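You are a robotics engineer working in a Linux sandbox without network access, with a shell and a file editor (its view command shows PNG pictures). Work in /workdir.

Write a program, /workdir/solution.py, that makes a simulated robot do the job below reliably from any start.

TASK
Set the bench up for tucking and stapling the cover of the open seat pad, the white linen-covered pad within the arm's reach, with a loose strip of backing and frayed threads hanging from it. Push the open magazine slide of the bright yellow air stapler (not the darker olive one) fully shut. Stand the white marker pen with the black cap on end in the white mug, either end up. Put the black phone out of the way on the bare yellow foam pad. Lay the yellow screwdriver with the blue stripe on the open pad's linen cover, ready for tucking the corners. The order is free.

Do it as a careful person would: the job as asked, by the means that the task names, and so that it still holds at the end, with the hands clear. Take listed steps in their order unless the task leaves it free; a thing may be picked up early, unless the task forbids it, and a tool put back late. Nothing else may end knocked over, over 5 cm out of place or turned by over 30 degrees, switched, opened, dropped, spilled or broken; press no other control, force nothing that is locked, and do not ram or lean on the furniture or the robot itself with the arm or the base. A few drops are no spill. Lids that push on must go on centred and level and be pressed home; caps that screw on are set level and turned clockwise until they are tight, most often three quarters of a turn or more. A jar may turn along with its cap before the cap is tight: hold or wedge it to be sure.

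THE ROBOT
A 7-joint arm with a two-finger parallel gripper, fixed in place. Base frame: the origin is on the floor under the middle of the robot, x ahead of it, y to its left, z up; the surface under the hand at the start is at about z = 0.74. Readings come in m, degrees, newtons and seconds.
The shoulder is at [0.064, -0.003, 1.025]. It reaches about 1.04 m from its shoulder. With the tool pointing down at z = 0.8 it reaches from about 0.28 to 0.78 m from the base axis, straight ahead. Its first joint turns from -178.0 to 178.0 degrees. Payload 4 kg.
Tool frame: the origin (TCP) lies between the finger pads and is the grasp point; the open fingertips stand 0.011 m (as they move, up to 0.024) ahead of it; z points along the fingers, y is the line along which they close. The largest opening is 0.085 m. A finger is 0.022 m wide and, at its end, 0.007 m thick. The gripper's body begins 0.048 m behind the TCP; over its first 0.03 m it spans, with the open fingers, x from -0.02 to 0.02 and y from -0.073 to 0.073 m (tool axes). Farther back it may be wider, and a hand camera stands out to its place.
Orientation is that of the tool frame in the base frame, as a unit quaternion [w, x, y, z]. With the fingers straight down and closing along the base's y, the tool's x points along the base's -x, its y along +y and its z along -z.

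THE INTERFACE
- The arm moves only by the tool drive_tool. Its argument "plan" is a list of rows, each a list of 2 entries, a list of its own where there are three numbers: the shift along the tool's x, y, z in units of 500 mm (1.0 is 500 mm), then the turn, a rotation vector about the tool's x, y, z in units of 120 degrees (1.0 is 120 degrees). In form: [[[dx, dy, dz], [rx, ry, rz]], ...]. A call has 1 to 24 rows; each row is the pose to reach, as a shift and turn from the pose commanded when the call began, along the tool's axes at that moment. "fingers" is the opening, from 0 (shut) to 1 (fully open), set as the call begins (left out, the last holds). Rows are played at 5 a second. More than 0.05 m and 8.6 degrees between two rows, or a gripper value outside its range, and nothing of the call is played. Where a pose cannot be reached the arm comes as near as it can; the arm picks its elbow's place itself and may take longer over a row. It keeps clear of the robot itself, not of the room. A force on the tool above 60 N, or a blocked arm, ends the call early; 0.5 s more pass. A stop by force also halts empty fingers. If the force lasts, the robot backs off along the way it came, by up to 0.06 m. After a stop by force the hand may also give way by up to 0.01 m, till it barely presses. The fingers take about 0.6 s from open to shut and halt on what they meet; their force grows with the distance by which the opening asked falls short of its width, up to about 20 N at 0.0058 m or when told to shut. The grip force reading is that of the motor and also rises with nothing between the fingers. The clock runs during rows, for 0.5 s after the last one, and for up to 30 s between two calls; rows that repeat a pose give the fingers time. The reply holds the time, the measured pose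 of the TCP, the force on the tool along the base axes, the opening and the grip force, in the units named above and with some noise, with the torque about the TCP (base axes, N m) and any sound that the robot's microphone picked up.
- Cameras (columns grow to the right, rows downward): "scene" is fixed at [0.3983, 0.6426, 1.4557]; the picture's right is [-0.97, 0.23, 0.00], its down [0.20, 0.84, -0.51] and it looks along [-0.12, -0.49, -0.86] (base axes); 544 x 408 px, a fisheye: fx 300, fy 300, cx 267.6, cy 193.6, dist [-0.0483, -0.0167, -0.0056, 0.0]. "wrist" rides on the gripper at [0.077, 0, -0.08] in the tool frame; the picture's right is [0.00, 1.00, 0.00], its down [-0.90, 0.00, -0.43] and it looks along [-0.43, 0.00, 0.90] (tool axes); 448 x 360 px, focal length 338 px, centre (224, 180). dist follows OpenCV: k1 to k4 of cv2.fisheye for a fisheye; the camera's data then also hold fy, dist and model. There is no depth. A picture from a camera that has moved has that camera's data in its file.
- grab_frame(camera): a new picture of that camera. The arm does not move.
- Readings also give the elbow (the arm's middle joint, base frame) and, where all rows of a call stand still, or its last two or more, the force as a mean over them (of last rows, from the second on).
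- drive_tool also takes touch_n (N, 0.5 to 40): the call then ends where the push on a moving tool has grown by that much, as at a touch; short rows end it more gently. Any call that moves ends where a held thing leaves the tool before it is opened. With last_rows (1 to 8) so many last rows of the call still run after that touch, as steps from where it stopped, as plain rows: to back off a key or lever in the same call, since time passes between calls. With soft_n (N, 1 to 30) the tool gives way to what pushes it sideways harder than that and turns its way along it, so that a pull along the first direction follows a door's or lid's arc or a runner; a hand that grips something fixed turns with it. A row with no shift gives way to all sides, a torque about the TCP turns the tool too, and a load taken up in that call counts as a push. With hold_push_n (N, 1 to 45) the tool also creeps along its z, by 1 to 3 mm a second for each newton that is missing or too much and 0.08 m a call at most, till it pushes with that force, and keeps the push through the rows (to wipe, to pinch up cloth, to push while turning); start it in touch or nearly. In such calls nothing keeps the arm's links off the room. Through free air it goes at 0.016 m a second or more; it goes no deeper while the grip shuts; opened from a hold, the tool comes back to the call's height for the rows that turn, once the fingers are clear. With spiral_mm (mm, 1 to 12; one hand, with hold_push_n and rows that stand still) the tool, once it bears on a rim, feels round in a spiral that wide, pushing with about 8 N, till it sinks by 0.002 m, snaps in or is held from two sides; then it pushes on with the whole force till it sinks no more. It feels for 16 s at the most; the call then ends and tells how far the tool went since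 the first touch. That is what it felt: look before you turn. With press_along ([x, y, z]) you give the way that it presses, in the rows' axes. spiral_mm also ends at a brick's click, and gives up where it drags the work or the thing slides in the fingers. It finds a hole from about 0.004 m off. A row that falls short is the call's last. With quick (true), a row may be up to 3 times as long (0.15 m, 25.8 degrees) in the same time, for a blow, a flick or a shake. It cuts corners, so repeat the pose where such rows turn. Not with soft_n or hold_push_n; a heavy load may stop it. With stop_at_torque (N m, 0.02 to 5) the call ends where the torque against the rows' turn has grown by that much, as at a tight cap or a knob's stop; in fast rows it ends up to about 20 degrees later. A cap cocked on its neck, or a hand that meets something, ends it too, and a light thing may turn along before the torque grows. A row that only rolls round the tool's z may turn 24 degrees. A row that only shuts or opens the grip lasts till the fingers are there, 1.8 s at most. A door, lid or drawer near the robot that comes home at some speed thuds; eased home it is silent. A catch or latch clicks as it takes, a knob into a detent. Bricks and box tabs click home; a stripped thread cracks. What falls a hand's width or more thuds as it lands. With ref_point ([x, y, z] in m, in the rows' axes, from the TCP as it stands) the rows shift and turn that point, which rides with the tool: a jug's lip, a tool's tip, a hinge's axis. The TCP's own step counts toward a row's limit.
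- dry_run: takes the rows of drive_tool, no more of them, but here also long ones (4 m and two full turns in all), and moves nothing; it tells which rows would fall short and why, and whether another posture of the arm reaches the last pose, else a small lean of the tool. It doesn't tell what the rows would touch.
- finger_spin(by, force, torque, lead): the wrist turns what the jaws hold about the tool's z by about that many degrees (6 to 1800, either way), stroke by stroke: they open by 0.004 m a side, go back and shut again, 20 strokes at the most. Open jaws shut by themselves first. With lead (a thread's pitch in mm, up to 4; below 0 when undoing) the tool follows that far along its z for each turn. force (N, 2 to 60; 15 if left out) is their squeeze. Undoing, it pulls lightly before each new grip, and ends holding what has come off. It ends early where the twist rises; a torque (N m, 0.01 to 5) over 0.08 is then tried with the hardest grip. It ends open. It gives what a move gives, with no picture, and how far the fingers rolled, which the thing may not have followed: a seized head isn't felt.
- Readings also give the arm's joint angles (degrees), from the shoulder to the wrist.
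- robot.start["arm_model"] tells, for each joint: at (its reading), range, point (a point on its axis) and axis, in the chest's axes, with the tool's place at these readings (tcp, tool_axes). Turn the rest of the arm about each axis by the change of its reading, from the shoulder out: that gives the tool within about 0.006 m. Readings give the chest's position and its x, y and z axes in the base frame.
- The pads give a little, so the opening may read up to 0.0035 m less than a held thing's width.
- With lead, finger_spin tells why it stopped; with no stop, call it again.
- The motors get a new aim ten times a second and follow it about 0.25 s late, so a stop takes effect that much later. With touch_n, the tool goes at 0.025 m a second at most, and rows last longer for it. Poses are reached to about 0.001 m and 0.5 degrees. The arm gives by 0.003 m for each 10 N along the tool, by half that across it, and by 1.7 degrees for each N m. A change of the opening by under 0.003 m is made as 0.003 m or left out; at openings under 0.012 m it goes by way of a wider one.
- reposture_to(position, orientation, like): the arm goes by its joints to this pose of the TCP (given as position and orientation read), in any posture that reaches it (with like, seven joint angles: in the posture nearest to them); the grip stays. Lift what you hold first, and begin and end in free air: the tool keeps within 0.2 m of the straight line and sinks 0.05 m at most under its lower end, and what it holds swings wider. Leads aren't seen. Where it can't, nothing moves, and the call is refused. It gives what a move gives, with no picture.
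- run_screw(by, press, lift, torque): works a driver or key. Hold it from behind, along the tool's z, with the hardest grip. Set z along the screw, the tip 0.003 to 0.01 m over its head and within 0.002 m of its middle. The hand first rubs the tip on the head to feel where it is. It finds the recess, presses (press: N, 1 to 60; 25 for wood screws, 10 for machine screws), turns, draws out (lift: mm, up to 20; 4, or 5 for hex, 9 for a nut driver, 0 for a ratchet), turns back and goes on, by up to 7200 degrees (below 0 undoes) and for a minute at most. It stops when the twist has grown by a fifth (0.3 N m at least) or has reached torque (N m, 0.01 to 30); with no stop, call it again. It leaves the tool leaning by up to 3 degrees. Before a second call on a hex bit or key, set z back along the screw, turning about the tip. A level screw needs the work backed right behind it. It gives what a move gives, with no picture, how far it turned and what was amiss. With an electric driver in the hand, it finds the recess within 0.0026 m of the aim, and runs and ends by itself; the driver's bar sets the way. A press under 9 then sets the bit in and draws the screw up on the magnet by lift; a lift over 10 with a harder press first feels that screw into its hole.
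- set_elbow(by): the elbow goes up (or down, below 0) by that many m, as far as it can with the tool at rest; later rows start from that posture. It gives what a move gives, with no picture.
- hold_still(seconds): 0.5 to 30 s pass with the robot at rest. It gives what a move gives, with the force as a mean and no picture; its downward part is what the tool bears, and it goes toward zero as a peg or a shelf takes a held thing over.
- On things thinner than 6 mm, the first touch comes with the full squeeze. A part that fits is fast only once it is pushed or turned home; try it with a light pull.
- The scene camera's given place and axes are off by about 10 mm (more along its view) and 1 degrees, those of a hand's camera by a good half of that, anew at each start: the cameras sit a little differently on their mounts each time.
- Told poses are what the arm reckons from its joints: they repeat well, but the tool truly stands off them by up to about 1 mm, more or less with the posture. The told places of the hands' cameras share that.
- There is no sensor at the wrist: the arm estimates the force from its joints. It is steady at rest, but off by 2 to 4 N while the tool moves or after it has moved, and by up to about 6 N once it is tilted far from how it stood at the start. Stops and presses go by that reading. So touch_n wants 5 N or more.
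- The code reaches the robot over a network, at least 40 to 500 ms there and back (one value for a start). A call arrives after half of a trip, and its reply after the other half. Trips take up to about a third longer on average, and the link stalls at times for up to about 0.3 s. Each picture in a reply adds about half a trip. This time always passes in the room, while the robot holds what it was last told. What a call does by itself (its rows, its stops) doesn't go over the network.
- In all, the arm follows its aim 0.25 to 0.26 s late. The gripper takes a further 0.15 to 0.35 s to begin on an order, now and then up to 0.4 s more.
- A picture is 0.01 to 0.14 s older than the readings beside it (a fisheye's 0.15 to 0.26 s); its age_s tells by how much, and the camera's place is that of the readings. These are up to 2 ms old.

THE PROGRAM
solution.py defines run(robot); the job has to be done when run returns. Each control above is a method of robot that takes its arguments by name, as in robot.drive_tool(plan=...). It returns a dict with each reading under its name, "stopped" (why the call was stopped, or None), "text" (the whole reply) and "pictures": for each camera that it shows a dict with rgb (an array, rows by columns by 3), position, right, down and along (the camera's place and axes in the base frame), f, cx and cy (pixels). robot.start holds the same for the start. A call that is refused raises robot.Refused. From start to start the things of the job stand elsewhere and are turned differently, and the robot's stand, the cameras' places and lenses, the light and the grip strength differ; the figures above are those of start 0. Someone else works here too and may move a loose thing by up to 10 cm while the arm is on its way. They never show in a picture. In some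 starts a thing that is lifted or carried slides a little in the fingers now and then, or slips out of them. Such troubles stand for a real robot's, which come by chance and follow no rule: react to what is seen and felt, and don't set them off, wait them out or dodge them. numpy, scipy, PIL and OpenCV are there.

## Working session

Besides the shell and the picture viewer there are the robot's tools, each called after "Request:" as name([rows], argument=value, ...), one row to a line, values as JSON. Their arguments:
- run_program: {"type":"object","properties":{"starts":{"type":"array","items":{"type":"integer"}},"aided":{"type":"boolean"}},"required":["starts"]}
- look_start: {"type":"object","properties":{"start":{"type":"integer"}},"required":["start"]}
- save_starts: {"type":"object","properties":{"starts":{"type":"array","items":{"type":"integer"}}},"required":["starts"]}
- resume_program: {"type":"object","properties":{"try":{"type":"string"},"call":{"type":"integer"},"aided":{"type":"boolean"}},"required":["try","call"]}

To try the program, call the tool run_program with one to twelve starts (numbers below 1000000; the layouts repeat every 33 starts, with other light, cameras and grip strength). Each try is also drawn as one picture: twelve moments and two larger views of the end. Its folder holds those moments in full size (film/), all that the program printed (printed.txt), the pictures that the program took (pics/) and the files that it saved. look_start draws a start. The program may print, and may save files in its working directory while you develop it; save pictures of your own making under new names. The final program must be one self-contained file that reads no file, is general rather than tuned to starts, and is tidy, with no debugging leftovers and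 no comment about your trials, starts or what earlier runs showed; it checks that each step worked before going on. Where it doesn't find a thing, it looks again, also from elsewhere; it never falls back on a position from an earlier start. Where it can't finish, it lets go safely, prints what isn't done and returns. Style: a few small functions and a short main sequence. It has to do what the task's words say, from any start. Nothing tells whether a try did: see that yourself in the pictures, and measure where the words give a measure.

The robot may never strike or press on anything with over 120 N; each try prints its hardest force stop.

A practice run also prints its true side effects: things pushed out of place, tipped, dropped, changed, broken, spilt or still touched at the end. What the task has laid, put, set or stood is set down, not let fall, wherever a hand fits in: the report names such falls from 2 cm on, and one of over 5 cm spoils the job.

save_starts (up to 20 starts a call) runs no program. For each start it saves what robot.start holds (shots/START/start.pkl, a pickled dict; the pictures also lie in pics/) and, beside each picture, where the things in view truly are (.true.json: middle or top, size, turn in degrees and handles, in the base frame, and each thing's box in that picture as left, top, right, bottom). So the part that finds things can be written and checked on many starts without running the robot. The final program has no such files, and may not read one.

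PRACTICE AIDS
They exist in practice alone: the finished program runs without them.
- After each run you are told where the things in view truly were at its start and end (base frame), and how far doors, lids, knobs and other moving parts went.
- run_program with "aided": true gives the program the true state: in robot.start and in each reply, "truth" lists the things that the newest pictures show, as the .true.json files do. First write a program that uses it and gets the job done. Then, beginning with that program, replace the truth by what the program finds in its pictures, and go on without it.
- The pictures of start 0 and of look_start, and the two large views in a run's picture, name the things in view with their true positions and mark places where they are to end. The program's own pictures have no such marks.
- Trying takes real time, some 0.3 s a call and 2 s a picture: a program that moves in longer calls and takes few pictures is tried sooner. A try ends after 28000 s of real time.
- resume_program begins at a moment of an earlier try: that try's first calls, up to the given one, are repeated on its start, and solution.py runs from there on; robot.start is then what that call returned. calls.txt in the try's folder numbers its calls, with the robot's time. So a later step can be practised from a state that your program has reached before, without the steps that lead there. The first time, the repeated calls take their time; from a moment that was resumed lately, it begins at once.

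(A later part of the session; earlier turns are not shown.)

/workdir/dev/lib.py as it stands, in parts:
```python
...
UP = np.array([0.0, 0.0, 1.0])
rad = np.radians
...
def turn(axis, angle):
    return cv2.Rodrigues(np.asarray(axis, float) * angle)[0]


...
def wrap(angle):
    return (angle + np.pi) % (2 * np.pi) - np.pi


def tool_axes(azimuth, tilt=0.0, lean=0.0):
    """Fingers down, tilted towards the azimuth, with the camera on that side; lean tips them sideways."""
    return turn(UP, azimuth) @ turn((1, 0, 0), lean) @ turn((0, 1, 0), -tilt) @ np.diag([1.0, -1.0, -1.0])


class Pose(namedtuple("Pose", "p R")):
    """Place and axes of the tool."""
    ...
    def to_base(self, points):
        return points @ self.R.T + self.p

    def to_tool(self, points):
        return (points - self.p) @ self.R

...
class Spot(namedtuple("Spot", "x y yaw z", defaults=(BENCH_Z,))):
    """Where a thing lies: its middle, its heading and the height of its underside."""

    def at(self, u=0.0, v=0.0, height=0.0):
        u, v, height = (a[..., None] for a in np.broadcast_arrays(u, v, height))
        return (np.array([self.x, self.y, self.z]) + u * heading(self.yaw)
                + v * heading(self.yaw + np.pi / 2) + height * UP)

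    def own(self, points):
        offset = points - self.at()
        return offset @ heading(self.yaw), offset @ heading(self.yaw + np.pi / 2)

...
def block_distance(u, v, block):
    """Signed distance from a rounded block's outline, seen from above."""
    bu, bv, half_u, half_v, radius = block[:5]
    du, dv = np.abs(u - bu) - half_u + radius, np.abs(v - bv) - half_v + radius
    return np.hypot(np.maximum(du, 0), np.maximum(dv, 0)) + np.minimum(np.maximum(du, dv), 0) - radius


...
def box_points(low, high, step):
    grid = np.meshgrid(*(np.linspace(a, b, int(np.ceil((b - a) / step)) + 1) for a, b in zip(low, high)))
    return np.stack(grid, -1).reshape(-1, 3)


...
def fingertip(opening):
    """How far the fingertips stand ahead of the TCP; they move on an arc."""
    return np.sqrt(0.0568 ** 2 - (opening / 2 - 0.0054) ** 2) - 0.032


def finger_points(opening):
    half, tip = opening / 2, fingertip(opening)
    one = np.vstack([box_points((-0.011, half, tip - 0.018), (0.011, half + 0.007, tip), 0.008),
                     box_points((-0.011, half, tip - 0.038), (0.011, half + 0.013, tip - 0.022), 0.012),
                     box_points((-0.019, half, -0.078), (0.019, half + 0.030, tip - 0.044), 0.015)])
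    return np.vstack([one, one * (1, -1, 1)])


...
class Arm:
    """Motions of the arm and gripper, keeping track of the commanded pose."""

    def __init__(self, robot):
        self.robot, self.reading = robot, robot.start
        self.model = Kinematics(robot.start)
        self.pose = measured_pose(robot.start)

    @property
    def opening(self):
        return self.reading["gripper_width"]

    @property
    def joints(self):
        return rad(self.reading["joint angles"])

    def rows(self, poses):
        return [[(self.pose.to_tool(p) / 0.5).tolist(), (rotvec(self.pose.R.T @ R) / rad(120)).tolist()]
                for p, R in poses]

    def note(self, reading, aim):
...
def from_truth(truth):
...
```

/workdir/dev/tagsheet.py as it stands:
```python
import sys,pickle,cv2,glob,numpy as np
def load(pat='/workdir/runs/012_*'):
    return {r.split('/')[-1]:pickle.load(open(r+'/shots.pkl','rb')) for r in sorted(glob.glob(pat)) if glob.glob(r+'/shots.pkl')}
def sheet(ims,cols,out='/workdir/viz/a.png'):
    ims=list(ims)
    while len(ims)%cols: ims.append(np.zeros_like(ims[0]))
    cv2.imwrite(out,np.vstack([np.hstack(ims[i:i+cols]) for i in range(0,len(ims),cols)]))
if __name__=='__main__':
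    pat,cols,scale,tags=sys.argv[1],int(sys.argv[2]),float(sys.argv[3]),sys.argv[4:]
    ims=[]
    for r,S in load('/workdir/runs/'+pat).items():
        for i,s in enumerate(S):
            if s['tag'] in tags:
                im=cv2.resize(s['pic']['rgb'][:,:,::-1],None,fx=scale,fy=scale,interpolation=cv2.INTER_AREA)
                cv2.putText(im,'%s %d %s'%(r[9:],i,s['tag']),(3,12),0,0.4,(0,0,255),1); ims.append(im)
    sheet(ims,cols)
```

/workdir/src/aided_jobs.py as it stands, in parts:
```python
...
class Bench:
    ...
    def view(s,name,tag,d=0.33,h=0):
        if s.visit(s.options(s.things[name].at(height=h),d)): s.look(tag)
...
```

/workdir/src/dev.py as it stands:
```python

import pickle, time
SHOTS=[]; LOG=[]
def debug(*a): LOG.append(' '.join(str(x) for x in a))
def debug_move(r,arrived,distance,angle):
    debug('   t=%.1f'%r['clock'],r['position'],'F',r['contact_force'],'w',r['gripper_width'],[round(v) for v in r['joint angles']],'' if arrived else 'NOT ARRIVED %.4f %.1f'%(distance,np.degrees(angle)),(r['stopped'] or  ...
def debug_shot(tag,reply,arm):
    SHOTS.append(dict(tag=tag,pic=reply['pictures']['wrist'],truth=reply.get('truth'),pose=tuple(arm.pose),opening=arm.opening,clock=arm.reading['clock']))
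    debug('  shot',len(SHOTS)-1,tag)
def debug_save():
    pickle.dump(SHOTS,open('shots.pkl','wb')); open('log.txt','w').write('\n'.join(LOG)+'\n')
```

View /workdir/viz/a.png

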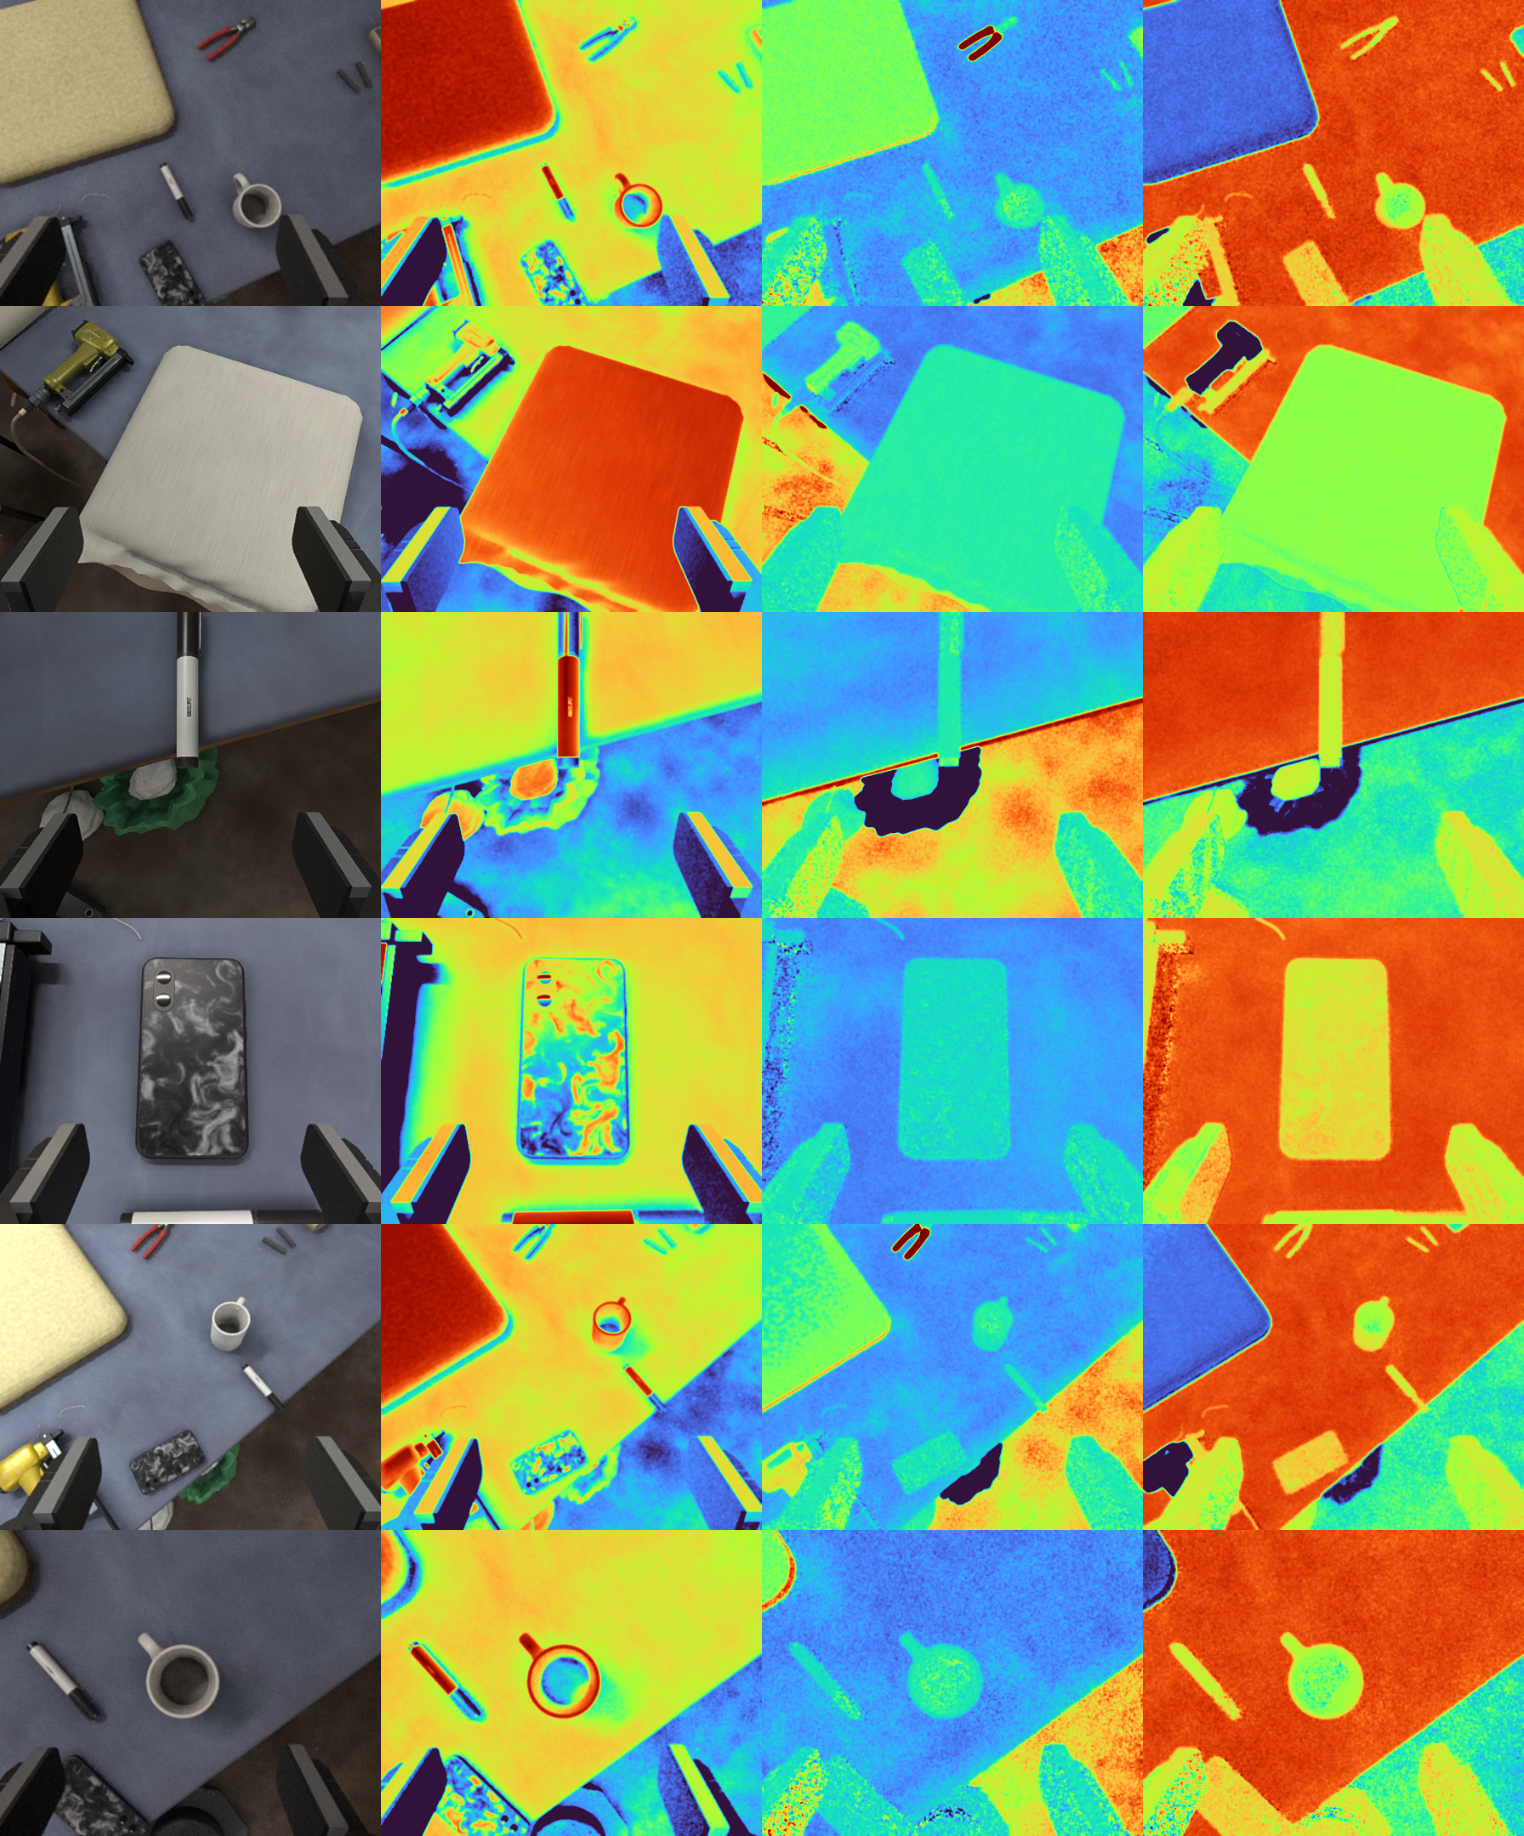

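```bash
cd /workdir && cat > src/30_see.py <<'E'

# ---------------------------------------------------------------- seeing

# What the things look like, as coloured rounded blocks that are painted in this order.
Part = namedtuple("Part", "colour u v half_u half_v radius low high round", defaults=(False,))
LOOKS = {
    "stapler": [Part("yellow", -0.014, 0.020, 0.069, 0.017, 0.008, 0.005, 0.039, True),
                Part("light", -0.005, -0.050, 0.085, 0.008, 0.001, 0.033, 0.034),
                Part("yellow", 0.0755, 0.023, 0.0325, 0.043, 0.008, 0.008, 0.036)],
    "mug": [Part("neutral", 0.0, 0.0, 0.039, 0.039, 0.039, 0.0, 0.095),
            Part("neutral", 0.056, 0.0, 0.020, 0.006, 0.003, 0.045, 0.075),
            Part("white", 0.0, 0.0, 0.039, 0.039, 0.039, 0.094, 0.095),
            Part("neutral", 0.0, 0.0, 0.034, 0.034, 0.034, 0.094, 0.095)],
    "phone": [Part("grey", 0.0, 0.0, 0.076, 0.040, 0.012, 0.002, 0.009)],
    "marker": [Part("white", -0.0185, 0.0, 0.041, 0.0084, 0.001, 0.0, 0.0168, True),
               Part("black", 0.045, 0.0, 0.0225, 0.009, 0.001, 0.0, 0.018, True),
               Part("black", -0.0635, 0.0, 0.004, 0.008, 0.001, 0.0, 0.0168, True)],
    "screwdriver": [Part("handle", -0.088, 0.0, 0.044, 0.0145, 0.005, 0.0, 0.029, True),
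                    Part("handle", -0.026, 0.0, 0.018, 0.011, 0.003, 0.004, 0.026, True),
                    Part("neutral", 0.060, 0.0, 0.068, 0.003, 0.001, 0.010, 0.016, True),
                    Part("blue", -0.091, 0.0, 0.032, 0.006, 0.003, 0.028, 0.029)],
    "foam": [Part("foam", 0.0, 0.0, 0.226, 0.226, 0.050, 0.020, 0.045)],
    "linen": [Part("white", 0.0, 0.0, 0.226, 0.226, 0.040, 0.020, 0.045)],
}
Match = namedtuple("Match", "quality seen spot")


def ramp(values, zero, one):
    return np.clip((values - zero) / (one - zero), 0, 1)


def bench_colour(rgb):
    """The colour of the blue-grey bench, or None where the picture shows little of it."""
    pixels = rgb[::3, ::3].reshape(-1, 3) + 4.0
    red, blue = np.log(pixels[:, [0, 2]] / pixels[:, 1:2]).T
    bench = (blue > 0.04) & (blue < 0.35) & (red > -0.25) & (red < 0.06) & (pixels[:, 1] > 50)
    return np.median(pixels[bench], axis=0) if bench.mean() > 0.08 else None


def colour_maps(rgb, bench):
    """How much each pixel belongs to each colour class, judged against the bench's colour."""
    tone = np.log((cv2.GaussianBlur(rgb.astype(np.float32), (0, 0), 0.8) + 4) / np.float32(bench))
    light, red, blue = tone[..., 1], tone[..., 0] - tone[..., 1], tone[..., 2] - tone[..., 1]
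    neutral = ramp(blue, -0.03, -0.10) * ramp(blue, -0.34, -0.27) * ramp(red, 0.21, 0.14)
    yellow = ramp(blue, -0.45, -0.70) * ramp(red, 0.0, 0.08) * ramp(red, 0.55, 0.45)
    stripe = ramp(blue, 0.10, 0.35)
    maps = {"neutral": neutral, "grey": neutral * ramp(light, 0.5, 0.3), "white": neutral * ramp(light, 0.05, 0.35),
            "black": neutral * ramp(light, -0.1, -0.5), "light": ramp(light, -0.5, -0.1) * (1 - yellow),
            "yellow": yellow * ramp(light, -0.15, 0.2), "handle": np.maximum(yellow, stripe), "blue": stripe,
            "foam": ramp(blue, -0.27, -0.34) * ramp(blue, -0.75, -0.6) * ramp(light, -0.2, 0.1)}
    return {colour: cv2.GaussianBlur(share, (0, 0), 0.8) for colour, share in maps.items()}


def part_points(part):
    """Points in the thing's own frame whose convex hull is the part."""
    angles = (np.arange(24) + 0.5) * np.pi / 12
    u = np.sign(np.cos(angles)) * (part.half_u - part.radius) + part.radius * np.cos(angles)
    v = np.sign(np.sin(angles)) * (part.half_v - part.radius) + part.radius * np.sin(angles)
    around = np.linspace(0, np.pi, 7)
    levels = zip((1 + np.cos(around)) / 2, np.sin(around)) if part.round else ((0, 1), (1, 1))
    return np.vstack([np.c_[part.u + u, part.v + v * width, np.full(24, part.low + (part.high - part.low) * up)]
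                      for up, width in levels])


PART_POINTS = {name: [part_points(part) for part in parts] for name, parts in LOOKS.items()}


class View:
    """A picture from the hand's camera, with its colour classes and the camera's corrected pose."""

    def __init__(self, picture, hand, opening, bench, mount):
        self.rgb, self.focal = picture["rgb"], picture["f"]
        self.centre = np.array([picture["cx"], picture["cy"]]) - 0.5
        axes = np.array([picture["right"], picture["down"], picture["along"]], float).T
        self.told = Pose(np.array(picture["position"], float), axes)
        self.remount(mount)
        self.maps = colour_maps(self.rgb, bench)
        self.free = np.ones(self.rgb.shape[:2], np.uint8)
        for corners in finger_boxes(opening, 0.005):
            self.fill(self.free, self.project(hand.to_base(corners)), 0)

    def remount(self, mount):
        self.camera = Pose(self.told.to_base(mount[:3]), self.told.R @ turn(mount[3:], 1))

    def project(self, points):
        local = self.camera.to_tool(points)
        return self.centre + self.focal * local[..., :2] / np.maximum(local[..., 2:], 0.01)

    def on_plane(self, pixels, height):
        rays = np.c_[(pixels - self.centre) / self.focal, np.ones(len(pixels))] @ self.camera.R.T
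        return self.camera.p + rays * (height - self.camera.p[2]) / rays[:, 2:]

    def sample(self, image, points):
        """The image's values where a grid of points appears, and 0 outside it."""
        return cv2.remap(image, self.project(points).astype(np.float32), None, cv2.INTER_LINEAR)

    @staticmethod
    def fill(image, pixels, value):
        hull = cv2.convexHull(np.rint(16 * pixels).astype(np.int32))
        cv2.fillConvexPoly(image, hull, value, shift=4)
        return cv2.contourArea(hull) / 256

    def unexplained(self, things):
        """The pixels that are covered neither by the fingers nor by these things."""
        free = self.free.copy()
        for name, spot in things.items():
            for points in PART_POINTS[name]:
                self.fill(free, self.project(spot.pose.to_base(points)), 0)
        return cv2.erode(free, np.ones((3, 3), np.uint8))

    def compare(self, name, spot, free, with_ring=False):
        """Per part, and for a ring round them: the pixels seen, their colour sum and the whole area."""
        pose, parts = spot.pose, LOOKS[name]
        outlines = [self.project(pose.to_base(points)) for points in PART_POINTS[name]]
        result, pixels = np.zeros((len(parts) + 1, 3)), np.vstack(outlines)
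        reach = int(np.clip(0.005 * self.focal / np.linalg.norm(pose.p - self.camera.p), 3, 12))
        low = np.maximum(pixels.min(axis=0) - reach - 2, 0).astype(int)
        high = np.minimum(pixels.max(axis=0) + reach + 3, free.shape[::-1]).astype(int)
        if (high <= low).any():
            return result
        window = np.s_[low[1]:high[1], low[0]:high[0]]
        labels = np.zeros(free[window].shape, np.uint8)
        for index, outline in enumerate(outlines):
            result[index, 2] = self.fill(labels, outline - low, index + 1)
        if with_ring:
            distance = cv2.distanceTransform(np.uint8(labels == 0), cv2.DIST_L2, 3)
            labels[(distance > 1.5) & (distance < reach + 1.5)] = len(parts) + 1
        for index, part in enumerate(parts + parts[:with_ring]):
            mask = free[window] & (labels == index + 1)
            count = cv2.countNonZero(mask)
            result[index, :2] = count, count * cv2.mean(self.maps[part.colour][window], mask)[0]
        return result


class Search:
    """Looks for one thing in some views, leaving out what other things cover."""

    def __init__(self, name, views, others):
        self.name, self.views = name, [(view, view.unexplained(others)) for view in views]

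    def judge(self, spot):
        """How well the parts show their colours and stand out from their surroundings, from 0 to 1."""
        tables = np.array([view.compare(self.name, spot, free, True) for view, free in self.views])
        count, total, _ = tables.sum(axis=0).T
        seen = (tables[:, :-1, 0].sum(axis=1) / np.maximum(tables[:, :-1, 2].sum(axis=1), 1)).max()
        share, weight = total / np.maximum(count, 1), np.sqrt(count[:-1])
        return Match(share[:-1] @ weight / max(weight.sum(), 1) - share[-1], seen, spot)

    def overlap(self, spot):
        count, total, _ = sum(view.compare(self.name, spot, free) for view, free in self.views).T
        return (total - 0.5 * count).sum()

    def fit(self, spot, step=0.006):
        """Shifts and turns the thing until its parts cover their colours best."""
        lever = max(abs(part.u) + part.half_u for part in LOOKS[self.name])
        for size in (step, 0.002):
            def moved(change, start=spot):
                return start._replace(x=start.x + change[0], y=start.y + change[1], yaw=start.yaw + change[2] / lever)
            options = dict(initial_simplex=size * np.vstack([np.zeros(3), np.eye(3)]), xatol=size / 12, fatol=np.inf)
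            spot = moved(minimize(lambda x: -self.overlap(moved(x)), np.zeros(3), method="Nelder-Mead", options=options).x)
            if self.name == "mug" and size == step:
                spot = max((spot._replace(yaw=yaw) for yaw in rad(np.arange(0, 360, 10))), key=self.overlap)
        return self.judge(spot)

    def top_views(self, grid):
        """For each part, its colour as seen from above over the grid: positive where present."""
        layers = []
        for part in LOOKS[self.name]:
            points = grid + (part.low + part.high) / 2 * UP
            signed = sum(view.sample((view.maps[part.colour] - 0.5) * free, points) for view, free in self.views)
            seen = sum(view.sample(np.float32(free), points) for view, free in self.views)
            layers.append(signed / np.maximum(seen, 1))
        return layers

    def guesses(self, area, radius, count):
        """The places within a radius of the area's middle where a flat template fits best."""
        parts = LOOKS[self.name]
        size = max(np.hypot(abs(part.u) + part.half_u, abs(part.v) + part.half_v) for part in parts)
        cell = max(0.004, size / 30)
        steps, near = (np.arange(-int(r / cell), int(r / cell) + 1) * cell for r in (radius + size, size + 3 * cell))
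        grid = Spot(area.x, area.y, 0.0, area.z).at(*np.meshgrid(steps, steps))
        layers, best, yaws = self.top_views(grid), np.full(grid.shape[:2], -1.0), np.zeros(grid.shape[:2])
        for yaw in rad(np.arange(0, 360 // SYMMETRY.get(self.name, 1), 10)):
            u, v = Spot(0, 0, yaw).own(Spot(0, 0, 0).at(*np.meshgrid(near, near)))
            distances = np.array([block_distance(u, v, part[1:6]) for part in parts])
            masks = np.float32(ramp(distances, cell / 2, -cell / 2))
            masks[:-1] *= np.cumprod(1 - masks[:0:-1], axis=0)[::-1]
            weights = np.sqrt(masks.sum(axis=(1, 2)) + 1e-6)
            kernels = masks / weights[:, None, None] / weights.sum()
            ring = np.abs(distances.min(axis=0) - 2 * cell) < cell
            kernels[0] -= 0.7 * ring / ring.sum()
            score = sum(cv2.filter2D(layer, -1, kernel, borderType=cv2.BORDER_CONSTANT)
                        for layer, kernel in zip(layers, kernels))
            yaws[score > best], best = yaw, np.maximum(best, score)
        best[np.hypot(*np.meshgrid(steps, steps)) > radius] = -1
        peaks = np.argwhere((best == ndimage.maximum_filter(best, 11)) & (best > 0.1))
        return [Spot(*grid[i, j, :2], yaws[i, j], area.z) for i, j in sorted(peaks, key=lambda ij: -best[tuple(ij)])[:count]]


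SYMMETRY = {"phone": 2, "foam": 4, "linen": 4}
E
python - <<'E'
s=open('/workdir/src/10_head.py').read()
s=s.replace('''    def at(self, u=0.0''','''    @property
    def pose(self):
        return Pose(np.array([self.x, self.y, self.z]), turn(UP, self.yaw))

    def at(self, u=0.0''')
s=s.replace('''def finger_points(opening):
    half, tip = opening / 2, fingertip(opening)
    one = np.vstack([box_points((-0.011, half, tip - 0.018), (0.011, half + 0.007, tip), 0.008),
                     box_points((-0.011, half, tip - 0.038), (0.011, half + 0.013, tip - 0.022), 0.012),
                     box_points((-0.019, half, -0.078), (0.019, half + 0.030, tip - 0.044), 0.015)])
    return np.vstack([one, one * (1, -1, 1)])
''','''def finger_boxes(opening, margin=0.0):
    """Points that fill the tip, the middle and the knuckle of each finger."""
    half, tip = opening / 2, fingertip(opening)
    boxes = [((-0.011, half, tip - 0.018), (0.011, half + 0.007, tip), 0.008),
             ((-0.011, half, tip - 0.038), (0.011, half + 0.013, tip - 0.022), 0.012),
             ((-0.019, half, -0.078), (0.019, half + 0.030, tip - 0.044), 0.015)]
    return [box_points(np.subtract(low, margin), np.add(high, margin), step) * (1, side, 1)
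            for low, high, step in boxes for side in (1, -1)]


def finger_points(opening):
    return np.vstack(finger_boxes(opening))
''')
open('/workdir/src/10_head.py','w').write(s)
E
cat > dev/mk.sh <<'E'
#!/bin/sh
cd /workdir && cat src/10_head.py src/20_arm.py src/30_see.py src/40_plan.py src/aided.py src/dev.py > dev/lib.py
E
chmod +x dev/mk.sh; dev/mk.sh
cat > dev/ev.py <<'E'
import sys,time; sys.path.insert(0,'/workdir/dev')
from lib import *
import tagsheet, pickle
np.set_printoptions(linewidth=200,suppress=True,precision=2)
def views_of(S,mount):
    bench=next(b for b in (bench_colour(s['pic']['rgb']) for s in S) if b is not None); out=[]
    for s in S:
        b=bench_colour(s['pic']['rgb']); bench=bench if b is None else b
        out.append(View(s['pic'],Pose(*s['pose']),s['opening'],bench,mount))
    return out
def draw(view,things,scale=1,free=None):
    im=cv2.resize(view.rgb[:,:,::-1],None,fx=scale,fy=scale,interpolation=cv2.INTER_CUBIC)
    for n,sp in (things.items() if isinstance(things,dict) else things):
        for pts in PART_POINTS[n]:
            uv=(view.project(sp.pose.to_base(pts))+0.5)*scale-0.5
            cv2.polylines(im,[cv2.convexHull(np.rint(16*uv).astype(np.int32))],True,(0,0,255),1,cv2.LINE_AA,4)
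    m=cv2.resize(view.free if free is None else free,None,fx=scale,fy=scale,interpolation=cv2.INTER_NEAREST)
    cv2.drawContours(im,cv2.findContours(1-m,cv2.RETR_LIST,cv2.CHAIN_APPROX_NONE)[0],-1,(0,255,0),1)
    return im
def err(n,a,t):
    u,v=t.own(a.at()); k=SYMMETRY.get(n,1); return np.array([u*1000,v*1000,np.degrees(wrap((a.yaw-t.yaw)*k)/k)])
E
cat > /tmp/t1.py <<'E'
import sys; sys.path.insert(0,'/workdir/dev')
from ev import *
R=tagsheet.load(); ims=[]
mounts={'012_start12':[.64,-1.42,-1.89,-.83,.11,-.22],'012_start8':[-2.25,-1.83,1.72,.14,.17,-.63]}
for r,m in mounts.items():
    S=R[r]; V=views_of(S,np.array(m)/np.array([1000]*3+[57.3]*3))
    for s,v in zip(S,V):
        t=s['tag'].split()
        if s['tag'] in ('view stapler','view mug','ready screwdriver','ready marker'):
            n=t[1]; th=from_truth(s['truth']); t0=time.time()
            m=Search(n,[v],{}).fit(th[n]); print(r,s['tag'],err(n,m.spot,th[n]),round(m.quality,2),round(m.seen,2),round(time.time()-t0,2))
            ims.append(draw(v,{n:m.spot},1.4))
tagsheet.sheet(ims,3)
E
python /tmp/t1.py
```

```text
012_start12 view stapler [-2.43 -0.39 -0.22] 0.79 1.0 0.02
012_start12 ready screwdriver [-0.87 -0.12  0.45] 0.83 0.69 0.02
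012_start12 view mug [ 0.35  0.23 -0.27] 0.81 0.39 0.02
012_start12 ready marker [ 0.28  1.27 -0.56] 0.87 0.92 0.01
012_start8 view stapler [-0.66 -1.31  0.13] 0.78 1.01 0.02
012_start8 ready screwdriver [-1.71  0.25  0.37] 0.87 0.8 0.02
012_start8 view mug [ 0.06  0.18 -0.39] 0.73 0.39 0.02
012_start8 ready marker [-3.94  0.33 -0.33] 0.8 0.91 0.02
```

View /workdir/viz/a.png

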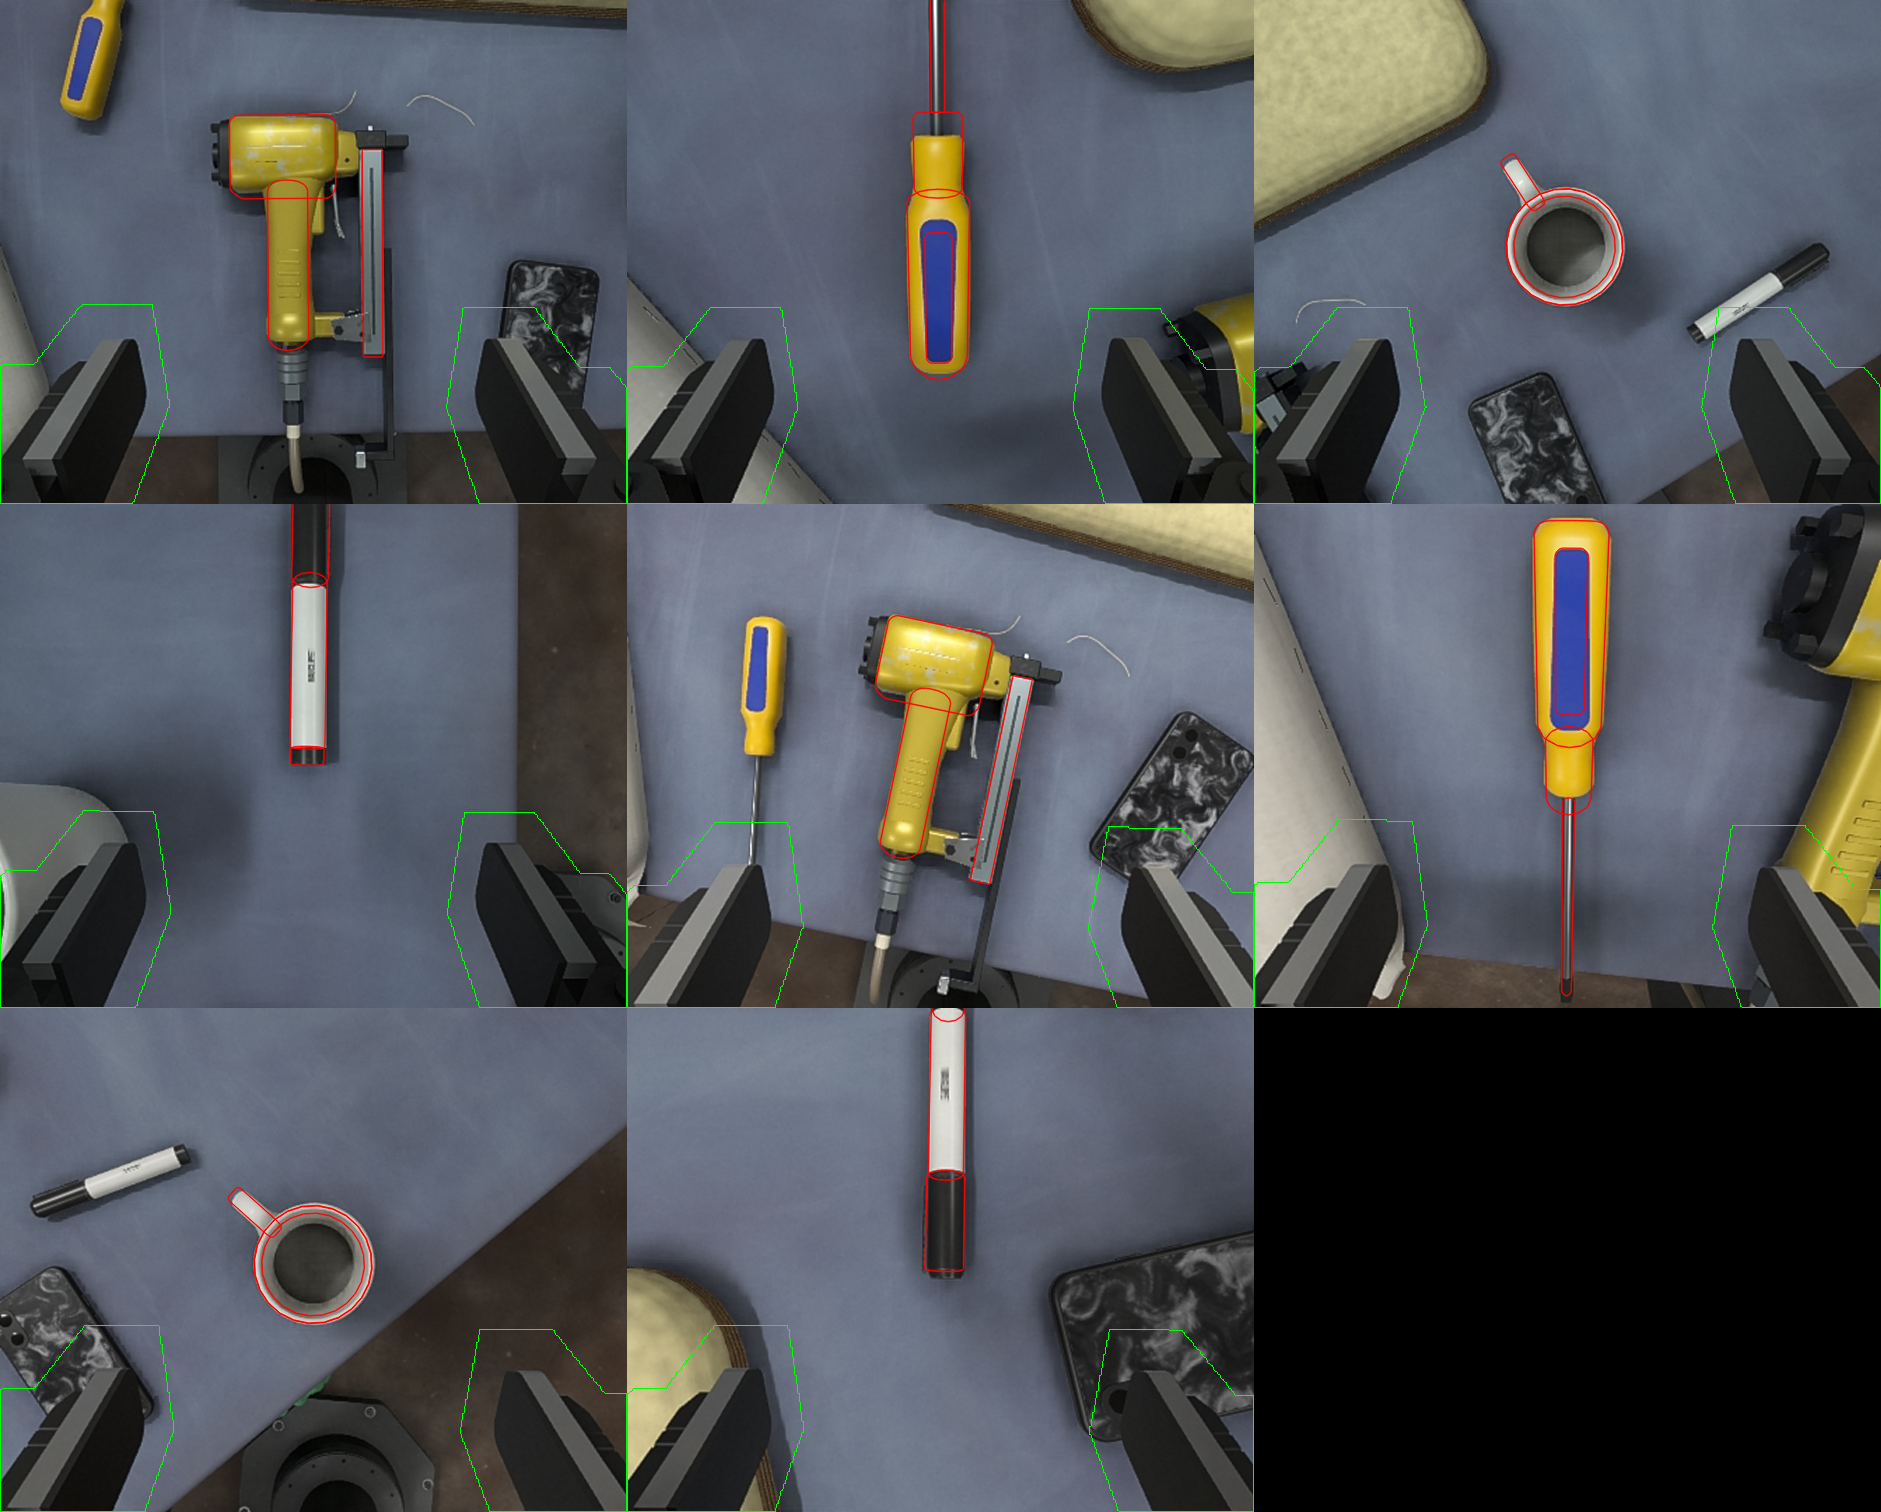

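```bash
cd /workdir && cat > /tmp/design.py <<'E'
import sys; sys.path.insert(0,'/workdir/dev')
from lib import *
def cam(az,sl,d,ox=0,oy=0):
    R=tool_axes(rad(az),rad(sl+25.5)); al=R@np.array([-.43,0,.903]); al/=np.linalg.norm(al); ri=R[:,1]; M=np.c_[ri,np.cross(al,ri),al]
    return Pose(-M@(np.array([ox,oy,1])*d),M)
def J(c,P=np.zeros(3)):
    pts=np.array([P,P+[.05,0,0]]); loc=c.to_tool(pts); out=[]
    for k in range(6):
        m=np.zeros(6); m[k]=1e-5; p=c.to_base(m[:3]); R=c.R@turn(m[3:],1); r=loc@R.T; X=p+r*(0-p[2])/r[:,2:]
        e=X-pts; out.append([e[0,0],e[0,1],(e[1,1]-e[0,1])/.05])
    return np.array(out).T/1e-5
def ev(views):
    Js=np.array([J(cam(*v)) for v in views]); A=((Js-Js.mean(0))/np.array([.0007,.0007,rad(.25)])[:,None]).reshape(-1,6)
    C=np.linalg.inv(A.T@A+np.diag(1/np.array([.004,.004,.007,.01,.01,.01])**2))
    f=lambda j:(np.sqrt(np.diag(j@C@j.T))*[1000,1000,57.3]).round(2)
    print('ready',f(J(cam(0,15,.205))),'near',f(J(cam(0,15,.12))),'stapler',f(J(cam(0,0,.4),np.array([-.15,.05,0]))),'sd',(np.sqrt(np.diag(C))*([1000]*3+[57.3]*3)).round(2))
ev([(-80,-20,.29),(-25,15,.34),(25,-15,.33),(80,-20,.29)])
ev([(-80,-15,.24,.2,-.1),(-25,20,.42,-.35,0),(25,-15,.42,.35,0),(80,-15,.24,-.2,-.1)])
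ev([(-90,-15,.23,0,-.1),(-45,20,.42,-.35,0),(45,-15,.42,.35,0),(90,-15,.23,0,-.1)])
ev([(-90,-15,.23,0,-.1),(-60,0,.42,.35,-.2),(0,25,.3,0,0),(60,0,.42,.35,-.2),(90,-15,.23,0,-.1)])
ev([(-90,-15,.23,0,-.1),(-60,0,.42,.35,-.2),(0,25,.23,0,0),(60,0,.42,-.35,-.2),(90,-15,.23,0,-.1)])
ev([(-90,-15,.23,0,-.1),(-90,-15,.45,.35,-.2),(0,25,.23,0,0),(90,-15,.45,.35,-.2),(90,-15,.23,0,-.1)])
ev([(-90,-15,.23,0,-.1),(-45,10,.45,-.38,-.2),(0,25,.23,0,0),(0,-20,.23,0,0),(45,10,.45,.38,-.2),(90,-15,.23,0,-.1)])
ev([(-90,-15,.23,0,-.1),(-45,0,.42,.38,-.2),(0,25,.23,0,0),(45,0,.42,-.38,-.2),(90,-15,.23,0,-.1)])
ev([(-90,-15,.23,0,-.1),(-45,0,.42,-.38,-.2),(0,25,.23,0,0),(45,0,.42,.38,-.2),(90,-15,.23,0,-.1)])
E
python /tmp/design.py
```

```text
ready [0.82 0.76 0.55] near [1.38 1.25 0.55] stapler [2.91 1.89 0.56] sd [2.   2.15 7.   0.4  0.37 0.56]
ready [0.58 0.56 0.18] near [0.81 0.76 0.18] stapler [0.87 0.67 0.17] sd [1.09 1.15 1.22 0.2  0.18 0.17]
ready [0.56 0.52 0.22] near [0.83 0.72 0.22] stapler [0.79 0.63 0.21] sd [1.04 1.22 1.64 0.21 0.17 0.21]
ready [0.53 0.49 0.31] near [0.84 0.75 0.31] stapler [2.28 1.53 0.3 ] sd [1.24 1.37 3.09 0.3  0.26 0.33]
ready [0.49 0.46 0.2 ] near [0.64 0.59 0.2 ] stapler [1.4  1.   0.21] sd [0.82 0.94 1.89 0.19 0.14 0.21]
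ready [0.5  0.45 0.39] near [0.77 0.68 0.39] stapler [2.86 1.79 0.38] sd [1.17 1.35 3.87 0.33 0.27 0.41]
ready [0.41 0.41 0.16] near [0.56 0.52 0.16] stapler [0.95 0.62 0.16] sd [0.71 0.81 1.43 0.15 0.11 0.16]
ready [0.47 0.46 0.17] near [0.63 0.58 0.17] stapler [1.3  0.92 0.19] sd [0.81 0.92 1.64 0.18 0.14 0.19]
ready [0.44 0.45 0.18] near [0.64 0.59 0.18] stapler [1.01 0.71 0.19] sd [0.83 0.95 1.47 0.18 0.13 0.19]
```

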